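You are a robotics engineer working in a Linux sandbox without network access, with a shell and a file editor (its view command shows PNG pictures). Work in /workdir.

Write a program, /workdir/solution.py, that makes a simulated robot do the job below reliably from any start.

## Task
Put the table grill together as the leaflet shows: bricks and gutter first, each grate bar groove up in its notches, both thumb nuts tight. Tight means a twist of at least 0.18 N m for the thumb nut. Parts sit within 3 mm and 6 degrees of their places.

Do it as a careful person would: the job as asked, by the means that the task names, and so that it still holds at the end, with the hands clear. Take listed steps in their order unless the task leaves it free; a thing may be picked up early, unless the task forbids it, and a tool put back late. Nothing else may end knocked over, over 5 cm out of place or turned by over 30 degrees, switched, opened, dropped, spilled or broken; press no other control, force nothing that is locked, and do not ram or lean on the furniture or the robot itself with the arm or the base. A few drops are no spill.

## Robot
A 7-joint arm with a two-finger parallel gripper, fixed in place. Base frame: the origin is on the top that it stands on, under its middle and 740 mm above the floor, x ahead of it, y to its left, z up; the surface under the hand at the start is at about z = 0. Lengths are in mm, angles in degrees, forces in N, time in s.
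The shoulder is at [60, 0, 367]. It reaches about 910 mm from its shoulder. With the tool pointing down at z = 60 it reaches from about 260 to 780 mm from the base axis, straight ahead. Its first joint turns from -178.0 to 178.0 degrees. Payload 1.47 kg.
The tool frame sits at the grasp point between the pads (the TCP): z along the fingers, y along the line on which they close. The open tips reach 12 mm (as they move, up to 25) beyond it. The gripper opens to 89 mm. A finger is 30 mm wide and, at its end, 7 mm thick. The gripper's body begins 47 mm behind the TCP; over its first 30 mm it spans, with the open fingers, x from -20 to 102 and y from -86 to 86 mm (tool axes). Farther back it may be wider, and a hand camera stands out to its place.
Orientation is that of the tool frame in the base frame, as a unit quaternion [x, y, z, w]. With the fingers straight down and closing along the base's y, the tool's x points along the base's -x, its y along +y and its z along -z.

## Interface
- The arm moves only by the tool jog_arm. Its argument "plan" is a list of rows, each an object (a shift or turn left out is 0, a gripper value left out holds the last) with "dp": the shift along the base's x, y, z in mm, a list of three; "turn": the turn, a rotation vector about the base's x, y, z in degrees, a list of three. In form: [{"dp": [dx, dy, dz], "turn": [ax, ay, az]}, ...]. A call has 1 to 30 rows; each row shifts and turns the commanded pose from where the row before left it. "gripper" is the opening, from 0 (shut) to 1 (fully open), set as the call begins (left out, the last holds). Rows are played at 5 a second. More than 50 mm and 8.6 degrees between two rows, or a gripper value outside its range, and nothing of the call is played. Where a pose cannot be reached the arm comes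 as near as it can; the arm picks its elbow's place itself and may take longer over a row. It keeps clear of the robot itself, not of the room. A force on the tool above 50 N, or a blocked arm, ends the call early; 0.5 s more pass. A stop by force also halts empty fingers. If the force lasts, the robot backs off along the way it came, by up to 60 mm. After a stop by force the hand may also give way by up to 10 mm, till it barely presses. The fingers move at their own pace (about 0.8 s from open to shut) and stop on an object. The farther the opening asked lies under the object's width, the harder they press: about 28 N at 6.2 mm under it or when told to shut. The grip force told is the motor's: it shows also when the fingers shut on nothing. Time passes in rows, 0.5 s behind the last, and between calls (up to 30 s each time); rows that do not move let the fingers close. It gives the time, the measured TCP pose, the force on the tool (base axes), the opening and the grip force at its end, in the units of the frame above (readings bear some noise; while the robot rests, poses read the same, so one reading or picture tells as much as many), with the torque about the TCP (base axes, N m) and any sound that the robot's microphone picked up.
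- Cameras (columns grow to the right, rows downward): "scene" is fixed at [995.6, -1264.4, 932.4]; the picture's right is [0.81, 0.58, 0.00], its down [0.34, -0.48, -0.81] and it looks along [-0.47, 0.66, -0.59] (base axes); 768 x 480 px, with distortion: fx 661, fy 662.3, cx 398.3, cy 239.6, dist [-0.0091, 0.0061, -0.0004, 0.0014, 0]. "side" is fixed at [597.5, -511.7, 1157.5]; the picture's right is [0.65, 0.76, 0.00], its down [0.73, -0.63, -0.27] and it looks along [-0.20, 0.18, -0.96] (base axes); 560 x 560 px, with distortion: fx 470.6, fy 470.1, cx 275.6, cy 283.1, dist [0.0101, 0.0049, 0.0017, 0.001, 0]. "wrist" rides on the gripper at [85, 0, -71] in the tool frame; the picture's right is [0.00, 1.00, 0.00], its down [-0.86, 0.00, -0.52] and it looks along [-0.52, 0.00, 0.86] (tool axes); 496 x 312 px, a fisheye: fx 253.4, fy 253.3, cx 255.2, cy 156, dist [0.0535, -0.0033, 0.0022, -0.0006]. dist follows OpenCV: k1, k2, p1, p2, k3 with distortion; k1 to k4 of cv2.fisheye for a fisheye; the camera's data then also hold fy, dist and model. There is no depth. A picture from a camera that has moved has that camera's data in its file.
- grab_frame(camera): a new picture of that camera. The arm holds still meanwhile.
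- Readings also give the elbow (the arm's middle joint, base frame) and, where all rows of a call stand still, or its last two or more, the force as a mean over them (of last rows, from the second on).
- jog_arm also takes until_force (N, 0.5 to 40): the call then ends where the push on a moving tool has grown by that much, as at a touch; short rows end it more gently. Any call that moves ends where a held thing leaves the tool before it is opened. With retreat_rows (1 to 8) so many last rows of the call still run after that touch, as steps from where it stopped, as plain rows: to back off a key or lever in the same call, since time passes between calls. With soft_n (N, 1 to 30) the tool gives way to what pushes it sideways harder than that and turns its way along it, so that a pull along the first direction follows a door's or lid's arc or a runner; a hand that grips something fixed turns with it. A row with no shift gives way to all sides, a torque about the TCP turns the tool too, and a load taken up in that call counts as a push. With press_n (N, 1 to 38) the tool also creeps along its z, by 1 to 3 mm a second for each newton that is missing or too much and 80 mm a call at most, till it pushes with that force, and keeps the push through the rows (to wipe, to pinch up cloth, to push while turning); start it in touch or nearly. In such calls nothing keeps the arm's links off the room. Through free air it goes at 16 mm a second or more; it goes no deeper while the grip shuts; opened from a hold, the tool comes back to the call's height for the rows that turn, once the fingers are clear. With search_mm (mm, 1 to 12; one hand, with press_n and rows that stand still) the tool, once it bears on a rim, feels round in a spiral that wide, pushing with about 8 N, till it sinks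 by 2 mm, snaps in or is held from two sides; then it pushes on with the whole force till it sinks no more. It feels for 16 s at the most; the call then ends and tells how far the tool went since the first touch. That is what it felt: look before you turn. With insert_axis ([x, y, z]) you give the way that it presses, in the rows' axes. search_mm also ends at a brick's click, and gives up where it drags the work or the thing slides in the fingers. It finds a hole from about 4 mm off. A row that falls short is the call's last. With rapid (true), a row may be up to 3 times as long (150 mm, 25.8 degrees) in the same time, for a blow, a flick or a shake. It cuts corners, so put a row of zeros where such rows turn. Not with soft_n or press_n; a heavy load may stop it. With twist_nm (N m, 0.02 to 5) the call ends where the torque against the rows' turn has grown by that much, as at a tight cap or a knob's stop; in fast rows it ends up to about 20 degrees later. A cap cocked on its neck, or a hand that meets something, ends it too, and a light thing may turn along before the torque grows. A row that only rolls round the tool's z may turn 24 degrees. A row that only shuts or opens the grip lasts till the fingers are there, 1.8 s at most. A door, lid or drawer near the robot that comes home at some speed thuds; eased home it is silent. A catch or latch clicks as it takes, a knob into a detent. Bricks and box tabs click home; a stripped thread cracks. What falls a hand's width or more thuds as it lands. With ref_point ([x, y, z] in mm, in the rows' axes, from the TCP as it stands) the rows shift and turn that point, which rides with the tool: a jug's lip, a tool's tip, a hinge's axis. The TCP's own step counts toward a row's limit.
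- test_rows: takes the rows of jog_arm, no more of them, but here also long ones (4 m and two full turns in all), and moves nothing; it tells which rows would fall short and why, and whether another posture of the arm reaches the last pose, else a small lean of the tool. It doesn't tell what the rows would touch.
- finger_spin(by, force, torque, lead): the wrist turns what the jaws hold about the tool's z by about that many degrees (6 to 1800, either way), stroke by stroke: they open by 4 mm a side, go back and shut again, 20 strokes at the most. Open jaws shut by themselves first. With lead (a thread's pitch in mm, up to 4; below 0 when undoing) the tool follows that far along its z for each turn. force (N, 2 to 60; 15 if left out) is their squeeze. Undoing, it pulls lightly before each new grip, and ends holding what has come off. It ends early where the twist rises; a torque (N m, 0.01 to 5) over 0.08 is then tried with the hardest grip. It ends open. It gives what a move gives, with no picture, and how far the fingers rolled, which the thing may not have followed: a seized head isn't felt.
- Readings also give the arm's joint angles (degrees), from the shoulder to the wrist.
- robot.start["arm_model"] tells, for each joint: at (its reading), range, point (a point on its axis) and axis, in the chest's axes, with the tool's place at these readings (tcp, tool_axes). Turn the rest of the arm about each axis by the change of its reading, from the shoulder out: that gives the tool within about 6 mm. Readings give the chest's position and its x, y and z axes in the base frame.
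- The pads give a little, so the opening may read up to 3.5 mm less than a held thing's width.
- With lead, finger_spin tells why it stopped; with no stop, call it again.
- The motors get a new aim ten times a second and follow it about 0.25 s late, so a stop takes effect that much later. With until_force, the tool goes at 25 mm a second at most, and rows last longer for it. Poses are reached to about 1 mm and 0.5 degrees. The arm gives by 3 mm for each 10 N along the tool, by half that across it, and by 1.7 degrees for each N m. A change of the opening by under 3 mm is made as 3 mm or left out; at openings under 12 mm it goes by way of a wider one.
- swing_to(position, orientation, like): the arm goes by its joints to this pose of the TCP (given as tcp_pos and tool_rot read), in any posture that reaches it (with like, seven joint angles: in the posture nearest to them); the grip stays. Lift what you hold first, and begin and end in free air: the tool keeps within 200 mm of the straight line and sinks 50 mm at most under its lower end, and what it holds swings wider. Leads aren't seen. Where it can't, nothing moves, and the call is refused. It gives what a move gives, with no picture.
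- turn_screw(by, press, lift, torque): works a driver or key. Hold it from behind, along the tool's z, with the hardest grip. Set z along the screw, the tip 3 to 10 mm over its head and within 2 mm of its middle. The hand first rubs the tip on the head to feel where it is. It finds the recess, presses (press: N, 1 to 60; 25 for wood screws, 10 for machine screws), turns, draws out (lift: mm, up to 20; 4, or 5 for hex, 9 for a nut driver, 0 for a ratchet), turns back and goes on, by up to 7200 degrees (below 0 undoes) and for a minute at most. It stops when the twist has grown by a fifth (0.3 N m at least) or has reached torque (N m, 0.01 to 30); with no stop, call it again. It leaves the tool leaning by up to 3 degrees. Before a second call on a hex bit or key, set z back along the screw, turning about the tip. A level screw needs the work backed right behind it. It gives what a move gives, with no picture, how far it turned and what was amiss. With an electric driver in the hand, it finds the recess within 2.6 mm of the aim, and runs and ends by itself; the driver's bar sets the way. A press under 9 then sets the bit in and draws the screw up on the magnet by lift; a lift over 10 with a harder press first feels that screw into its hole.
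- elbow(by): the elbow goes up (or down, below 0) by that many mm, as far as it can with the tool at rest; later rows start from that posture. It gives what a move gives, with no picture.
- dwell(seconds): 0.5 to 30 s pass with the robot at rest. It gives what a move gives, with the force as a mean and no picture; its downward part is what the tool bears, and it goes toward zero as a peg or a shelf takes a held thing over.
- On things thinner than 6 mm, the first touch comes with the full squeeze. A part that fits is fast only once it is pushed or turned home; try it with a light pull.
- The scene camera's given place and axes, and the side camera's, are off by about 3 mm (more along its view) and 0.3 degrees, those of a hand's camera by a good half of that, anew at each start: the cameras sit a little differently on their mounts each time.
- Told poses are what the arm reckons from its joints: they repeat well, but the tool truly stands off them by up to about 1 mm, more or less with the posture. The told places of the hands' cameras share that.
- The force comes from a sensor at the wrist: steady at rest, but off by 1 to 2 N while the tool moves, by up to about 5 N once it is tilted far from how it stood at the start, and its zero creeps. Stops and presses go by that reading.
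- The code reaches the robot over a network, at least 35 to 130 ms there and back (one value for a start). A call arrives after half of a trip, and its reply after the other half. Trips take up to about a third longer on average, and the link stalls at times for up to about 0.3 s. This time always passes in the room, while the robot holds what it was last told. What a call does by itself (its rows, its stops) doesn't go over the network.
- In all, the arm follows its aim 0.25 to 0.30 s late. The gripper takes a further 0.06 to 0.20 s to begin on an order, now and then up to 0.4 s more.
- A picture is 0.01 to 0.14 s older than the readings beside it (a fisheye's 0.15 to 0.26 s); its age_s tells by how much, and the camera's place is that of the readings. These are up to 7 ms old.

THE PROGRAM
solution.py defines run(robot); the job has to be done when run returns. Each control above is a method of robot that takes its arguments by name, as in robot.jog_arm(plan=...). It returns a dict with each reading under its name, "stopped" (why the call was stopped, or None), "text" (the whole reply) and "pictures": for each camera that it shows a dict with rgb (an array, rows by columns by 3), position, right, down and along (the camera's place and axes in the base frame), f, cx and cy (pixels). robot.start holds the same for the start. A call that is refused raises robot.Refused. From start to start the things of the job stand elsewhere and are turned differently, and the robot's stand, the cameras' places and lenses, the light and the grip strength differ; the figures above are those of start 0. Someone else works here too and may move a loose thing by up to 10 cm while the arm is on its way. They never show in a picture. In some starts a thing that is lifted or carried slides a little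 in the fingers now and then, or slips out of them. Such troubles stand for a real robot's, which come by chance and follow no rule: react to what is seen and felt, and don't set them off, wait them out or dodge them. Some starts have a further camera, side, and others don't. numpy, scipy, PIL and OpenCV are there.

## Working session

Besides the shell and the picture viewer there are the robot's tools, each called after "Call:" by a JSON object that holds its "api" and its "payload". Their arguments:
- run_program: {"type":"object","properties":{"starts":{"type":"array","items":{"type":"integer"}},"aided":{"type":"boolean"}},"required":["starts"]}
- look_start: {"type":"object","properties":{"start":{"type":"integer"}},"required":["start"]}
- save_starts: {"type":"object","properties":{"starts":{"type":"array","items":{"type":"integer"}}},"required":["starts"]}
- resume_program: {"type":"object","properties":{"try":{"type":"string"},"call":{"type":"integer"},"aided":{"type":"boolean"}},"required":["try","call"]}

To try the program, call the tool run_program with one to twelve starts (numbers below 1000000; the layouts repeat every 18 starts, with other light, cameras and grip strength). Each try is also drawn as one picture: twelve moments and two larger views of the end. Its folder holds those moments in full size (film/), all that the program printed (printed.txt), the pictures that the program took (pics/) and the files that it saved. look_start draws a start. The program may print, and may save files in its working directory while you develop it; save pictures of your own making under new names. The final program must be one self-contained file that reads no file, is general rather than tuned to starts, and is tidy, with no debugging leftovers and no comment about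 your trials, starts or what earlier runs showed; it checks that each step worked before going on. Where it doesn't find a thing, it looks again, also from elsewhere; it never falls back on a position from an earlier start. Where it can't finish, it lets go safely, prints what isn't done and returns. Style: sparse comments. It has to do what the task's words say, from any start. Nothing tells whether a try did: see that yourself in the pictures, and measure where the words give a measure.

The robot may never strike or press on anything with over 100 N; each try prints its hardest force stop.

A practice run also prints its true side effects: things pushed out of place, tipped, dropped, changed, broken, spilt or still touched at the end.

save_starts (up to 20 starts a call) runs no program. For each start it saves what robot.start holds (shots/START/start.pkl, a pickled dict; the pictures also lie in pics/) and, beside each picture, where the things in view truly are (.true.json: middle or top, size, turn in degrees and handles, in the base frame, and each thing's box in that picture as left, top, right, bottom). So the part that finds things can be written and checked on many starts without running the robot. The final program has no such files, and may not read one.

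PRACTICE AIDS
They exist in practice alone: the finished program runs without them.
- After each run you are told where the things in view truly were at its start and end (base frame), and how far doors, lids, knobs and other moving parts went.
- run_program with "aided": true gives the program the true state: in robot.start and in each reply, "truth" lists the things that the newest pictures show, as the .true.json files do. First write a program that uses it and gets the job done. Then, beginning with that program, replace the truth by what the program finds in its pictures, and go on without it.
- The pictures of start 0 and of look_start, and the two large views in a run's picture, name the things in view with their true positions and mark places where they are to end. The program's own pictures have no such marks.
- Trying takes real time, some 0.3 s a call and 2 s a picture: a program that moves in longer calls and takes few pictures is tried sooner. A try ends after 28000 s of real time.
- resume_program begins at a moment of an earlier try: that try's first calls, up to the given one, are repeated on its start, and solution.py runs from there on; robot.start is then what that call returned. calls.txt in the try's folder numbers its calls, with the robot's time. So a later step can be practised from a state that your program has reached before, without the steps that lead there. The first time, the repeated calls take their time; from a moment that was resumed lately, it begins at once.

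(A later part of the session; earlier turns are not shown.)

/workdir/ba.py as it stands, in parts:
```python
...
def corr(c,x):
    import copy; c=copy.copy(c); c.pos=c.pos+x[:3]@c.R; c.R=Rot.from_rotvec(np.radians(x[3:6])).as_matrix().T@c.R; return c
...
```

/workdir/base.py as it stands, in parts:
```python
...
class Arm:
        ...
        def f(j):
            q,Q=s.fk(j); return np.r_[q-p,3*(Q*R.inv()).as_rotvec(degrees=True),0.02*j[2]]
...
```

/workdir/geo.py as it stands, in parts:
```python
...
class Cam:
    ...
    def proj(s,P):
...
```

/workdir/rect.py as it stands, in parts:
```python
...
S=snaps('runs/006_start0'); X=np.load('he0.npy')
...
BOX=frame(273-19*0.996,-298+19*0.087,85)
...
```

View /workdir/v/a.png

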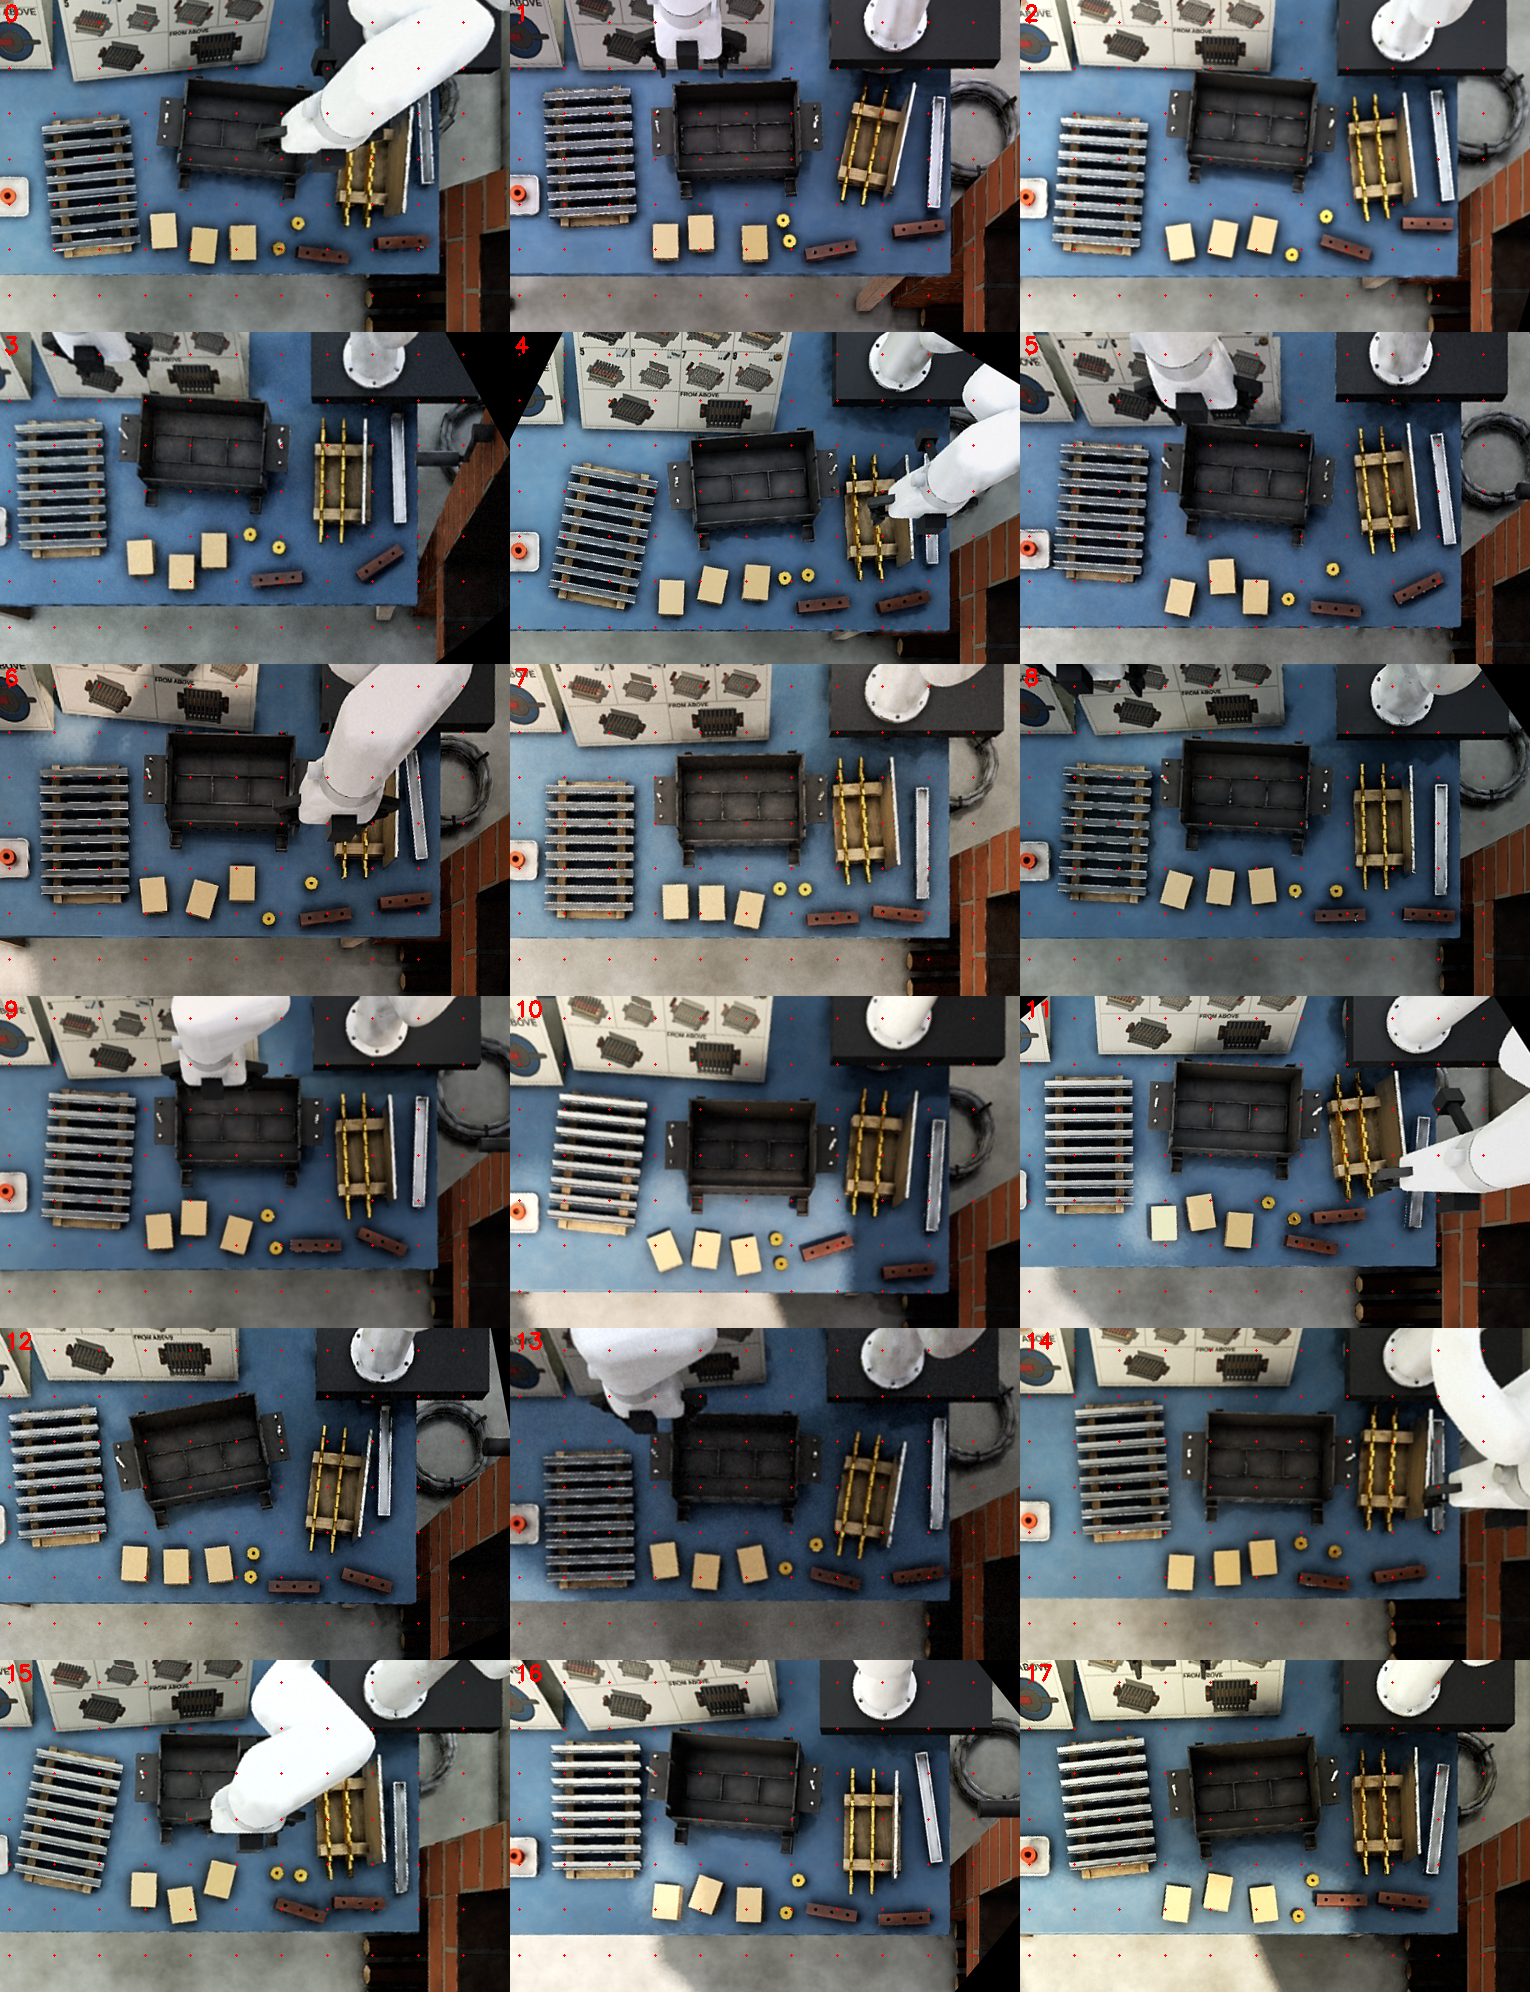

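```bash
cd /workdir; cat > dimfit.py <<'E'
# development only: fits the coordinates of a cuboid model to many views
from ba import *
from scipy import sparse
import itertools
def mirror(cubs,ax):
    out=[]
    for c in cubs:
        c=np.array(c,float).reshape(3,2); out.append(c)
        m=c.copy(); m[ax]=-c[ax,::-1]
        if not np.allclose(m,c): out.append(m)
    return out
def edges(cubs,step=2.5):
    cubs=np.array(cubs); P=[];A=[]
    for c in cubs:
        for a in range(3):
            b,d=[i for i in range(3) if i!=a]
            L=c[a,1]-c[a,0]
            if L<5: continue
            n=max(1,int((L-2)/step)); t=c[a,0]+1+(L-2)*(np.arange(n)+.5)/n
            for i,j in itertools.product((0,1),(0,1)):
                p=np.zeros((n,3));p[:,a]=t;p[:,b]=c[b,i];p[:,d]=c[d,j]
                cnt=0
                for s,r in itertools.product((-.1,.1),(-.1,.1)):
                    q=p.copy();q[:,b]+=s;q[:,d]+=r
                    cnt=cnt+((q[:,None]>=cubs[:,:,0])&(q[:,None]<=cubs[:,:,1])).all(2).any(1)
                k=cnt==1;P.append(p[k]);A+=[a]*k.sum()
    return np.vstack(P),np.array(A)
def hidden(P,eye,cubs):
    d=eye-P;d/=np.linalg.norm(d,axis=1,keepdims=True);d[abs(d)<1e-9]=1e-9
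    t=(np.array(cubs)[None]+np.array([.05,-.05])-P[:,None,:,None])/d[:,None,:,None]
    lo=t.min(3).max(2);hi=t.max(3).min(2)
    return ((hi>lo)&(hi>0)).any(1)
def search(img,uv,n,r):
    s=np.arange(-r-1.5,r+1.51,0.25);t=np.stack([-n[:,1],n[:,0]],1)
    prof=0
    for k in(-1,0,1):
        q=(uv+k*1.2*t)[:,None]+s[None,:,None]*n[:,None]
        prof=prof+cv2.remap(img,q[...,0].astype('f4'),q[...,1].astype('f4'),cv2.INTER_CUBIC)/3
    dv=prof[:,4:]-prof[:,:-4];g=np.linalg.norm(dv,axis=2);s=s[2:-2]
    pk=(g[:,1:-1]>=g[:,:-2])&(g[:,1:-1]>g[:,2:])
    sc=g[:,1:-1]*pk*np.exp(-.5*(s[1:-1]/r)**2)*(abs(s[1:-1])<=r);i=sc.argmax(1)+1;j=np.arange(len(i))
    a,b,c=g[j,i-1],g[j,i],g[j,i+1]
    return s[i]+0.25*0.5*(a-c)/np.minimum(a-2*b+c,-1e-6),b*(sc.max(1)>0),np.sign(dv[j,i].sum(1))
def dimfit(cubs,sym,F,cams,X,fixed=(),occl=(),show=None,ming=8,step=2.5):
    cubs=np.array(cubs); P0,A=edges(cubs,step)
    key=lambda a,v:(a,round(abs(v) if a in sym else v,2))
    keys=sorted({key(a,v) for c in cubs for a in range(3) for v in c[a]});K=len(keys)
    idx=np.array([[keys.index(key(a,p[a])) if a!=e else -1 for a in range(3)] for p,e in zip(P0,A)])
    sg=np.where(np.isin(np.arange(3),sym),np.sign(P0),1)*(idx>=0)
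    V=len(cams);x=np.zeros(K+6+6+1+6*V)
    sig=np.r_[[0.01 if k in fixed else 3 for k in keys],3,3,0.3,0.05,0.05,2,.7,.7,.7,.1,.1,.1,0.5,np.tile([.35,.35,.35,.04,.04,.04],V)]
    o,R=F
    def world(x):
        Q=Rot.from_rotvec(np.radians(x[K+3:K+6])).as_matrix()@R
        return (P0+x[idx]*sg)@Q.T+o+x[K:K+3],Q
    camv=lambda x,v: corr(cams[v],X+x[K+6:K+12]+x[K+13+6*v:K+19+6*v])
    imgs=[(255*(c.rgb/255.)**0.7).astype('f4') for c in cams]
    for r in (3.5,2.5,1.8,1.5,1.2,1.2):
        W,Q=world(x);H=np.diag(1/sig**2);g=-x/sig**2;allr=[];cnt=np.zeros(K);vis=[]
        for v in range(V):
            c=camv(x,v);uv=c.proj(W);t=c.proj(W+Q.T[A]*.5)-uv;tl=np.linalg.norm(t,axis=1)
            n=np.stack([-t[:,1],t[:,0]],1)/tl[:,None]
            ok=(uv>4).all(1)&(uv<[491,307]).all(1)&~hidden(P0,(c.pos-o)@R,list(cubs)+list(occl))&(tl*np.linalg.norm(W-c.pos,axis=1)>45)
            ok&=~((uv[:,1]>190)&(((uv[:,0]>40)&(uv[:,0]<175))|((uv[:,0]>335)&(uv[:,0]<470))))
            if ok.sum()<5: continue
            off,st,pol=search(imgs[v],uv[ok],n[ok],r);e=off-x[K+12]*pol
            w=(st>ming)*np.minimum(st/25,1)**2/(1+(e/0.5)**2)/0.6**2
            J=np.zeros((ok.sum(),len(x)));f=lambda W,c:((c.proj(W[ok])-uv[ok])*n[ok]).sum(1)
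            G=np.stack([f(W+Q[:,a]*.01,c)/.01 for a in range(3)],1)
            for a in range(3):
                m=idx[ok,a]>=0;J[np.nonzero(m)[0],idx[ok,a][m]]+=(G[:,a]*sg[ok,a])[m]
            for k in list(range(K,K+12))+list(range(K+13+6*v,K+19+6*v)):
                y=x.copy();y[k]+=.01;J[:,k]=f(world(y)[0],camv(y,v))/.01
            J[:,K+12]=pol;H+=J.T@(J*w[:,None]);g+=J.T@(w*e);allr+=list(e[st>ming]);cnt+=((J[:,:K]!=0)*(w>0.5)[:,None]).sum(0)
            vis.append((v,uv[ok],uv[ok]+off[:,None]*n[ok],st>ming))
        x+=np.linalg.solve(H,g)
    sd=np.sqrt(np.diag(np.linalg.inv(H)))
    print('median',np.median(np.abs(allr)),'pose',x[K:K+6],'he',X+x[K+6:K+12],'bias',x[K+12],'view sd',x[K+13:].reshape(-1,6).std(0))
    for a in range(3): print('uvz'[a],'  '.join(f'{k[1]:g}->{k[1]+x[i]:.2f}({sd[i]:.2f},{int(cnt[i])})' for i,k in enumerate(keys) if k[0]==a and cnt[i]>0))
    if show:
        ims=[]
        for v,uv,m,k in vis:
            if v not in show: continue
            im=cv2.resize(imgs[v].astype('u1')[:,:,::-1],None,fx=2,fy=2,interpolation=cv2.INTER_CUBIC)
            for p,kk in zip(uv,k): cv2.circle(im,tuple(np.round(p*2+.5).astype(int)),0,(0,255,0) if kk else (0,0,255),-1)
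            ims.append(im)
        cv2.imwrite('v/a.png',np.vstack([np.hstack(ims[i:i+2]) for i in range(0,len(ims),2)]))
    return x[K:K+6],[camv(x,v) for v in range(V)]
E
sed -i "/if d\['pic'\]\['model'\]=='fisheye'/c\            if d['pic']['model']=='fisheye': d['pic']['position']=d['pic']['position']-np.array([0.45,-0.42,0.1])" ba.py; python3 ba.py | tail -2
cat > dbox.py <<'E'
from dimfit import *
from rect import BOX,S,X
cubs=mirror([(126,130,-85,85,25,78),(126,130,-85,-69,78,100),(126,130,-61,21,78,100),(126,130,29,85,78,100),
(-126,126,81,85,25,100),(-126,126,-85,-81,25,74),(-126,126,-81,81,25,29),
(-120,120,28,31,29,35),(-120,120,-31,-28,29,35),(38,41,-28,28,29,35),(117,120,-28,28,29,35),
(130,178,-50,50,71,75),(102,125,-131,-85,43,46),(102,125,-131,-128,46,56),(102,125,-99,-96,46,56),(122,125,-128,-99,46,56),
(96,111,90,93,58,92),(111,114,85,93,58,97)],0)
names=[k for k in S if k[0] in 'fegb' and k[:2] not in('ba','br') or k=='top']
print(names)
cams=[Cam(S[k]['pic']) for k in names]
o,R=BOX
x,cs=dimfit(cubs,[0],(o+R@[0,1,0],R),cams,X,fixed=[(1,50)],show=[names.index(k) for k in ('f0','e3','b1','f6')])
pickle.dump((x,dict(zip(names,cs))),open('boxfit.pkl','wb'))
E
time python3 dbox.py
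```

```text
1.0979942067751838
[-0.332 -0.999 -2.085 -0.142  0.113  0.088] 0.3799232300545021
['b0', 'b1', 'b2', 'b3', 'e0', 'e1', 'e2', 'e3', 'e4', 'e5', 'e6', 'f0', 'f1', 'f2', 'f3', 'f5', 'f6', 'f7', 'f8', 'g0', 'g1', 'g2', 'top']
median 0.2693583327824639 pose [ 0.128 -0.312  0.058  0.052  0.035 -0.541] he [-0.195 -1.051 -2.012 -0.152  0.111  0.035] bias -0.3118116079178309 view sd [0.207 0.231 0.408 0.039 0.028 0.03 ]
u 38->38.38(0.04,597)  41->40.83(0.04,540)  96->96.53(0.12,118)  102->100.35(0.08,599)  111->111.23(0.12,43)  114->114.42(0.10,72)  117->118.00(0.09,384)  120->120.43(0.09,402)  122->121.49(0.10,208)  125->124.22(0.10,263)  126->126.47(0.09,1813)  130->130.00(0.09,1748)  178->178.09(0.12,551)
v -131->-130.69(0.14,221)  -128->-130.17(0.14,201)  -99->-99.17(0.12,161)  -96->-96.64(0.17,60)  -85->-84.53(0.10,1739)  -81->-81.05(0.10,1291)  -69->-68.84(0.11,205)  -61->-61.13(0.11,180)  -50->-49.75(0.09,266)  -31->-30.79(0.07,1160)  -28->-28.29(0.07,1070)  21->21.09(0.08,189)  28->28.19(0.05,1115)  29->28.85(0.08,180)  31->30.50(0.05,1183)  50->50.00(0.01,278)  81->81.15(0.05,1008)  85->84.78(0.05,1345)  90->90.42(0.09,64)  93->92.43(0.07,214)
z 25->25.84(0.38,549)  35->35.11(0.38,6443)  43->42.14(0.38,333)  46->45.61(0.38,261)  56->57.46(0.38,831)  58->55.87(1.03,8)  71->72.76(0.38,209)  74->74.27(0.38,2404)  75->75.92(0.38,886)  78->77.70(0.39,150)  92->94.27(0.40,96)  97->99.17(0.41,57)  100->99.77(0.38,3965)
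real	0m5.476s
user	0m10.045s
sys	0m0.439s
```

View /workdir/v/a.png

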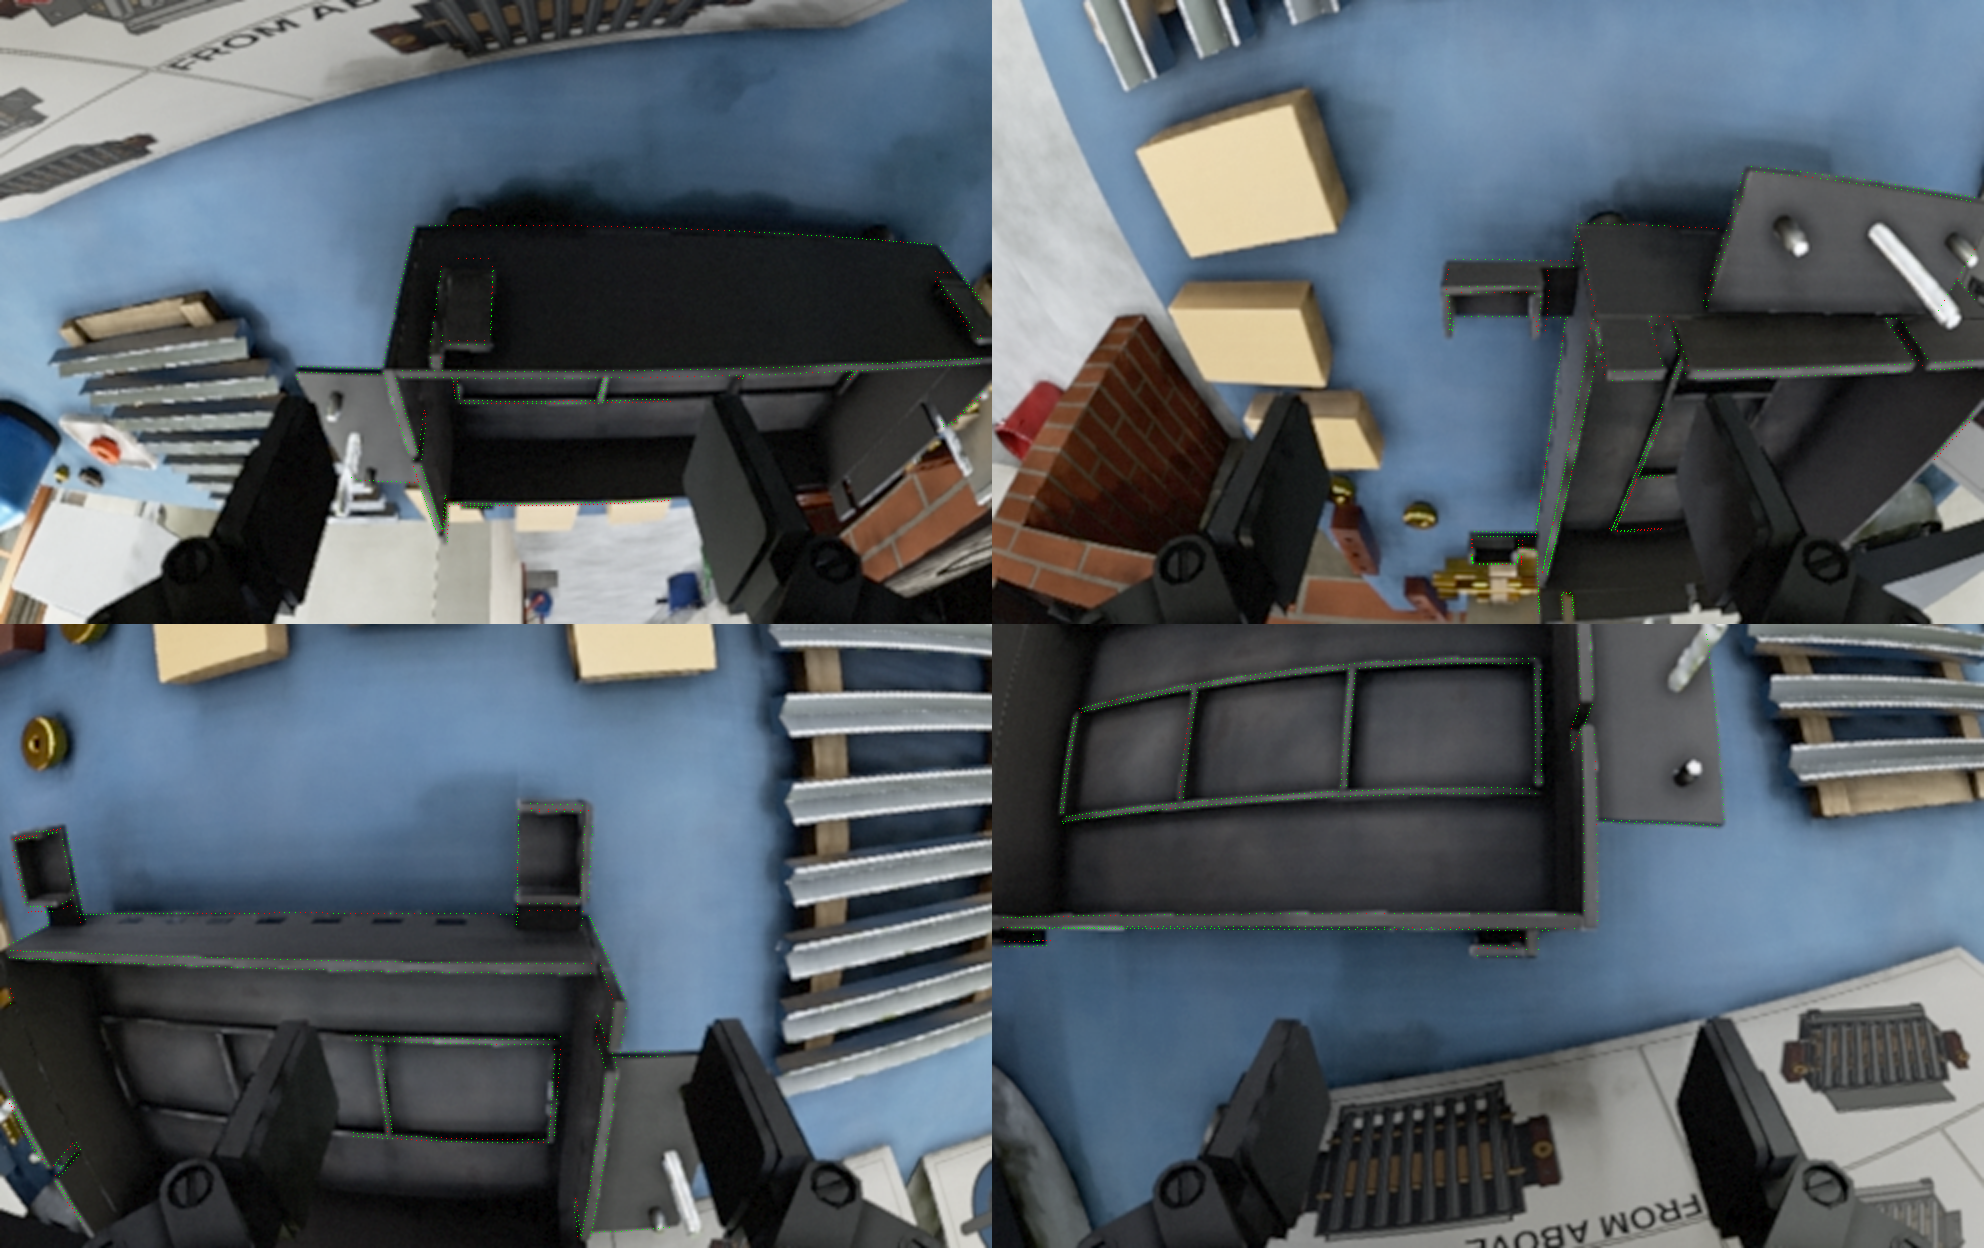

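```bash
cd /workdir && ls && cat geo.py base.py && ls runs/006_start0 | head -80
```

```text
ba.py
base.py
boxfit.pkl
dbox.py
dimfit.py
geo.py
he0.npy
mont.py
pics
rect.py
runs
shots
solution.py
start0
up.py
v
import json, numpy as np, cv2
class Cam:
    def __init__(s,p,rgb=None):
        s.pos=np.array(p['position'],float)
        R=np.array([p['right'],p['down'],p['along']],float)
        u,_,vt=np.linalg.svd(R); s.R=u@vt
        s.fx=p['f']; s.fy=p.get('fy',p['f']); s.cx=p['cx']; s.cy=p['cy']
        s.dist=np.array(p.get('dist',[0]*5),float); s.fish=p.get('model')=='fisheye'
        s.rgb=p.get('rgb',rgb)
        s.K=np.array([[s.fx,0,s.cx],[0,s.fy,s.cy],[0,0,1.]])
    def proj(s,P):
        P=np.asarray(P,float); c=(P-s.pos)@s.R.T
        x,y,z=c[...,0],c[...,1],c[...,2]
        if s.fish:
            r=np.hypot(x,y)+1e-9; t=np.arctan2(r,z); k=s.dist; t2=t*t
            d=t*(1+t2*(k[0]+t2*(k[1]+t2*(k[2]+t2*k[3]))))/r
            a,b=x*d,y*d
        else:
            x=x/z;y=y/z;k1,k2,p1,p2,k3=s.dist;r2=x*x+y*y
            g=1+r2*(k1+r2*(k2+r2*k3))
            a=x*g+2*p1*x*y+p2*(r2+2*x*x); b=y*g+p1*(r2+2*y*y)+2*p2*x*y
        return np.stack([s.fx*a+s.cx,s.fy*b+s.cy],-1)
    def ray(s,uv):
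        uv=np.asarray(uv,float); sh=uv.shape[:-1]; q=uv.reshape(-1,1,2)
        n=(cv2.fisheye.undistortPoints(q,s.K,s.dist[:4]) if s.fish else cv2.undistortPoints(q,s.K,s.dist)).reshape(-1,2)
        d=np.c_[n,np.ones(len(n))]@s.R
        d/=np.linalg.norm(d,axis=1,keepdims=True)
        return d.reshape(*sh,3)
    def onz(s,uv,z):
        d=s.ray(uv); return s.pos+d*((z-s.pos[2])/d[...,2])[...,None]
def load(path):
    path=path.replace('.png','')
    return Cam(json.load(open(path+'.json')),cv2.imread(path+'.png')[:,:,::-1].copy())
def tri(obs):
    A=np.zeros((3,3));b=np.zeros(3)
    for c,uv in obs:
        d=c.ray(uv);M=np.eye(3)-np.outer(d,d);A+=M;b+=M@c.pos
    P=np.linalg.solve(A,b)
    return P,[np.round(c.proj(P)-uv,1) for c,uv in obs]
def plane(cam,o,ex,ey,xr,yr,res):
    xs=np.arange(xr[0],xr[1],res);ys=np.arange(yr[0],yr[1],res)
    P=np.array(o,float)+xs[None,:,None]*np.array(ex,float)+ys[:,None,None]*np.array(ey,float)
    uv=cam.proj(P).astype(np.float32)
    return cv2.remap(cam.rgb,uv[...,0],uv[...,1],cv2.INTER_CUBIC)
import numpy as np, cv2, pickle
from scipy.spatial.transform import Rotation as Rot
from scipy.optimize import least_squares
np.set_printoptions(precision=2,suppress=True,linewidth=200)
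def down(psi,pitch=0,roll=0):
    return Rot.from_euler('z',psi,degrees=True)*Rot.from_euler('x',180,degrees=True)*Rot.from_euler('yx',[pitch,roll],degrees=True)
CAMP=np.array([85,0,-71.]); CAMA=np.array([-0.5185,0,0.8551])
STILL={'dp':[0,0,0]}
class Arm:
    def __init__(s,robot):
        s.r=robot; s.take(robot.start); s.cp,s.cR=s.p,s.R; s.m=robot.start['arm_model']; s.chest=np.array(robot.start['chest position'])
    def take(s,o):
        s.o=o; s.p=np.array(o['tcp_pos'],float); s.R=Rot.from_quat(o['tool_rot']); return o
    def fk(s,j):
        m=s.m; p=np.array(m['tcp']); R=Rot.from_matrix(np.array(m['tool_axes']).T)
        for i in range(6,-1,-1):
            Q=Rot.from_rotvec(np.array(m['axis'][i])*(j[i]-m['at'][i]),degrees=True); p=Q.apply(p-m['point'][i])+m['point'][i]; R=Q*R
        return p+s.chest,R
    def ik(s,p,R,psi):
        az=np.degrees(np.arctan2(p[1],p[0]-60)); j0=np.array([az,10,0,120,0,50,np.clip(az-psi,-170,170)])
        def f(j):
            q,Q=s.fk(j); return np.r_[q-p,3*(Q*R.inv()).as_rotvec(degrees=True),0.02*j[2]]
        lo,hi=np.array(s.m['range']).T
        r=least_squares(f,j0,bounds=(lo,hi)); return r.x,np.linalg.norm(r.fun[:6])
    def swing(s,p,psi,pitch=0,roll=0):
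        R=down(psi,pitch,roll); j,e=s.ik(np.array(p,float),R,psi)
        if e>1: print('ik',p,psi,pitch,j,e); return False
        try: s.take(s.r.swing_to(position=list(map(float,p)),orientation=R.as_quat().tolist(),like=j.tolist()))
        except s.r.Refused as ex: print('refused',ex); return False
        if s.o['stopped']: print('STOP',s.o['stopped'])
        s.jog([STILL]*2); s.cp,s.cR=s.p,s.R; return True
    def jog(s,plan,**k):
        o=s.take(s.r.jog_arm(plan=plan,**k))
        if o['stopped']: print('STOP',o['stopped']); s.cp,s.cR=s.p,s.R
        return o
    def rows(s,p0,R0,p,R,step=45,turn=8):
        d=np.asarray(p,float)-p0; w=(R*R0.inv()).as_rotvec(degrees=True)
        n=int(max(1,np.ceil(np.linalg.norm(d)/step),np.ceil(np.linalg.norm(w)/turn)))
        return [{'dp':(d/n).tolist(),'turn':(w/n).tolist()}]*n
    def go(s,p,R=None,step=45,still=3,**k):
        R=s.cR if R is None else R
        pl=s.rows(s.cp,s.cR,p,R,step)+[STILL]*still; s.cp,s.cR=np.array(p,float),R
        for i in range(0,len(pl),30):
            o=s.jog(pl[i:i+30],**k)
            if o['stopped']: break
        return o
    def snap(s,name,cam='wrist'):
        o=s.r.grab_frame(camera=cam); pic=o['pictures'][cam]
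        pickle.dump({'pic':pic,'tcp':s.p,'q':s.R.as_quat(),'j':s.o['joint angles'],'w':s.o['gripper_width']},open(f'snap_{name}.pkl','wb'))
        return pic
    def view(s,name,target,dist,psi,pitch=0,roll=0):
        R=down(psi,pitch,roll); p=np.array(target,float)-R.apply(CAMA)*dist-R.apply(CAMP)
        if s.swing(p,psi,pitch,roll): print(name,s.p,s.p-p,s.o['joint angles']); return s.snap(name)
calls.txt
film
film.png
pics
printed.txt
snap_b0.pkl
snap_b1.pkl
snap_b2.pkl
snap_b3.pkl
snap_bar0.pkl
snap_bar1.pkl
snap_bar2.pkl
snap_bar3.pkl
snap_brick.pkl
snap_e0.pkl
snap_e1.pkl
snap_e2.pkl
snap_e3.pkl
snap_e4.pkl
snap_e5.pkl
snap_e6.pkl
snap_f0.pkl
snap_f1.pkl
snap_f2.pkl
snap_f3.pkl
snap_f5.pkl
snap_f6.pkl
snap_f7.pkl
snap_f8.pkl
snap_g0.pkl
snap_g1.pkl
snap_g2.pkl
snap_han0.pkl
snap_hs_open.pkl
snap_hs_shut.pkl
snap_ht_open.pkl
snap_ht_shut.pkl
snap_hw_open.pkl
snap_hw_shut.pkl
snap_l0.pkl
snap_l1.pkl
snap_l2.pkl
snap_l3.pkl
snap_nut0.pkl
snap_nut1.pkl
snap_r0.pkl
snap_r6.pkl
snap_r7.pkl
snap_top.pkl
solution.py
```

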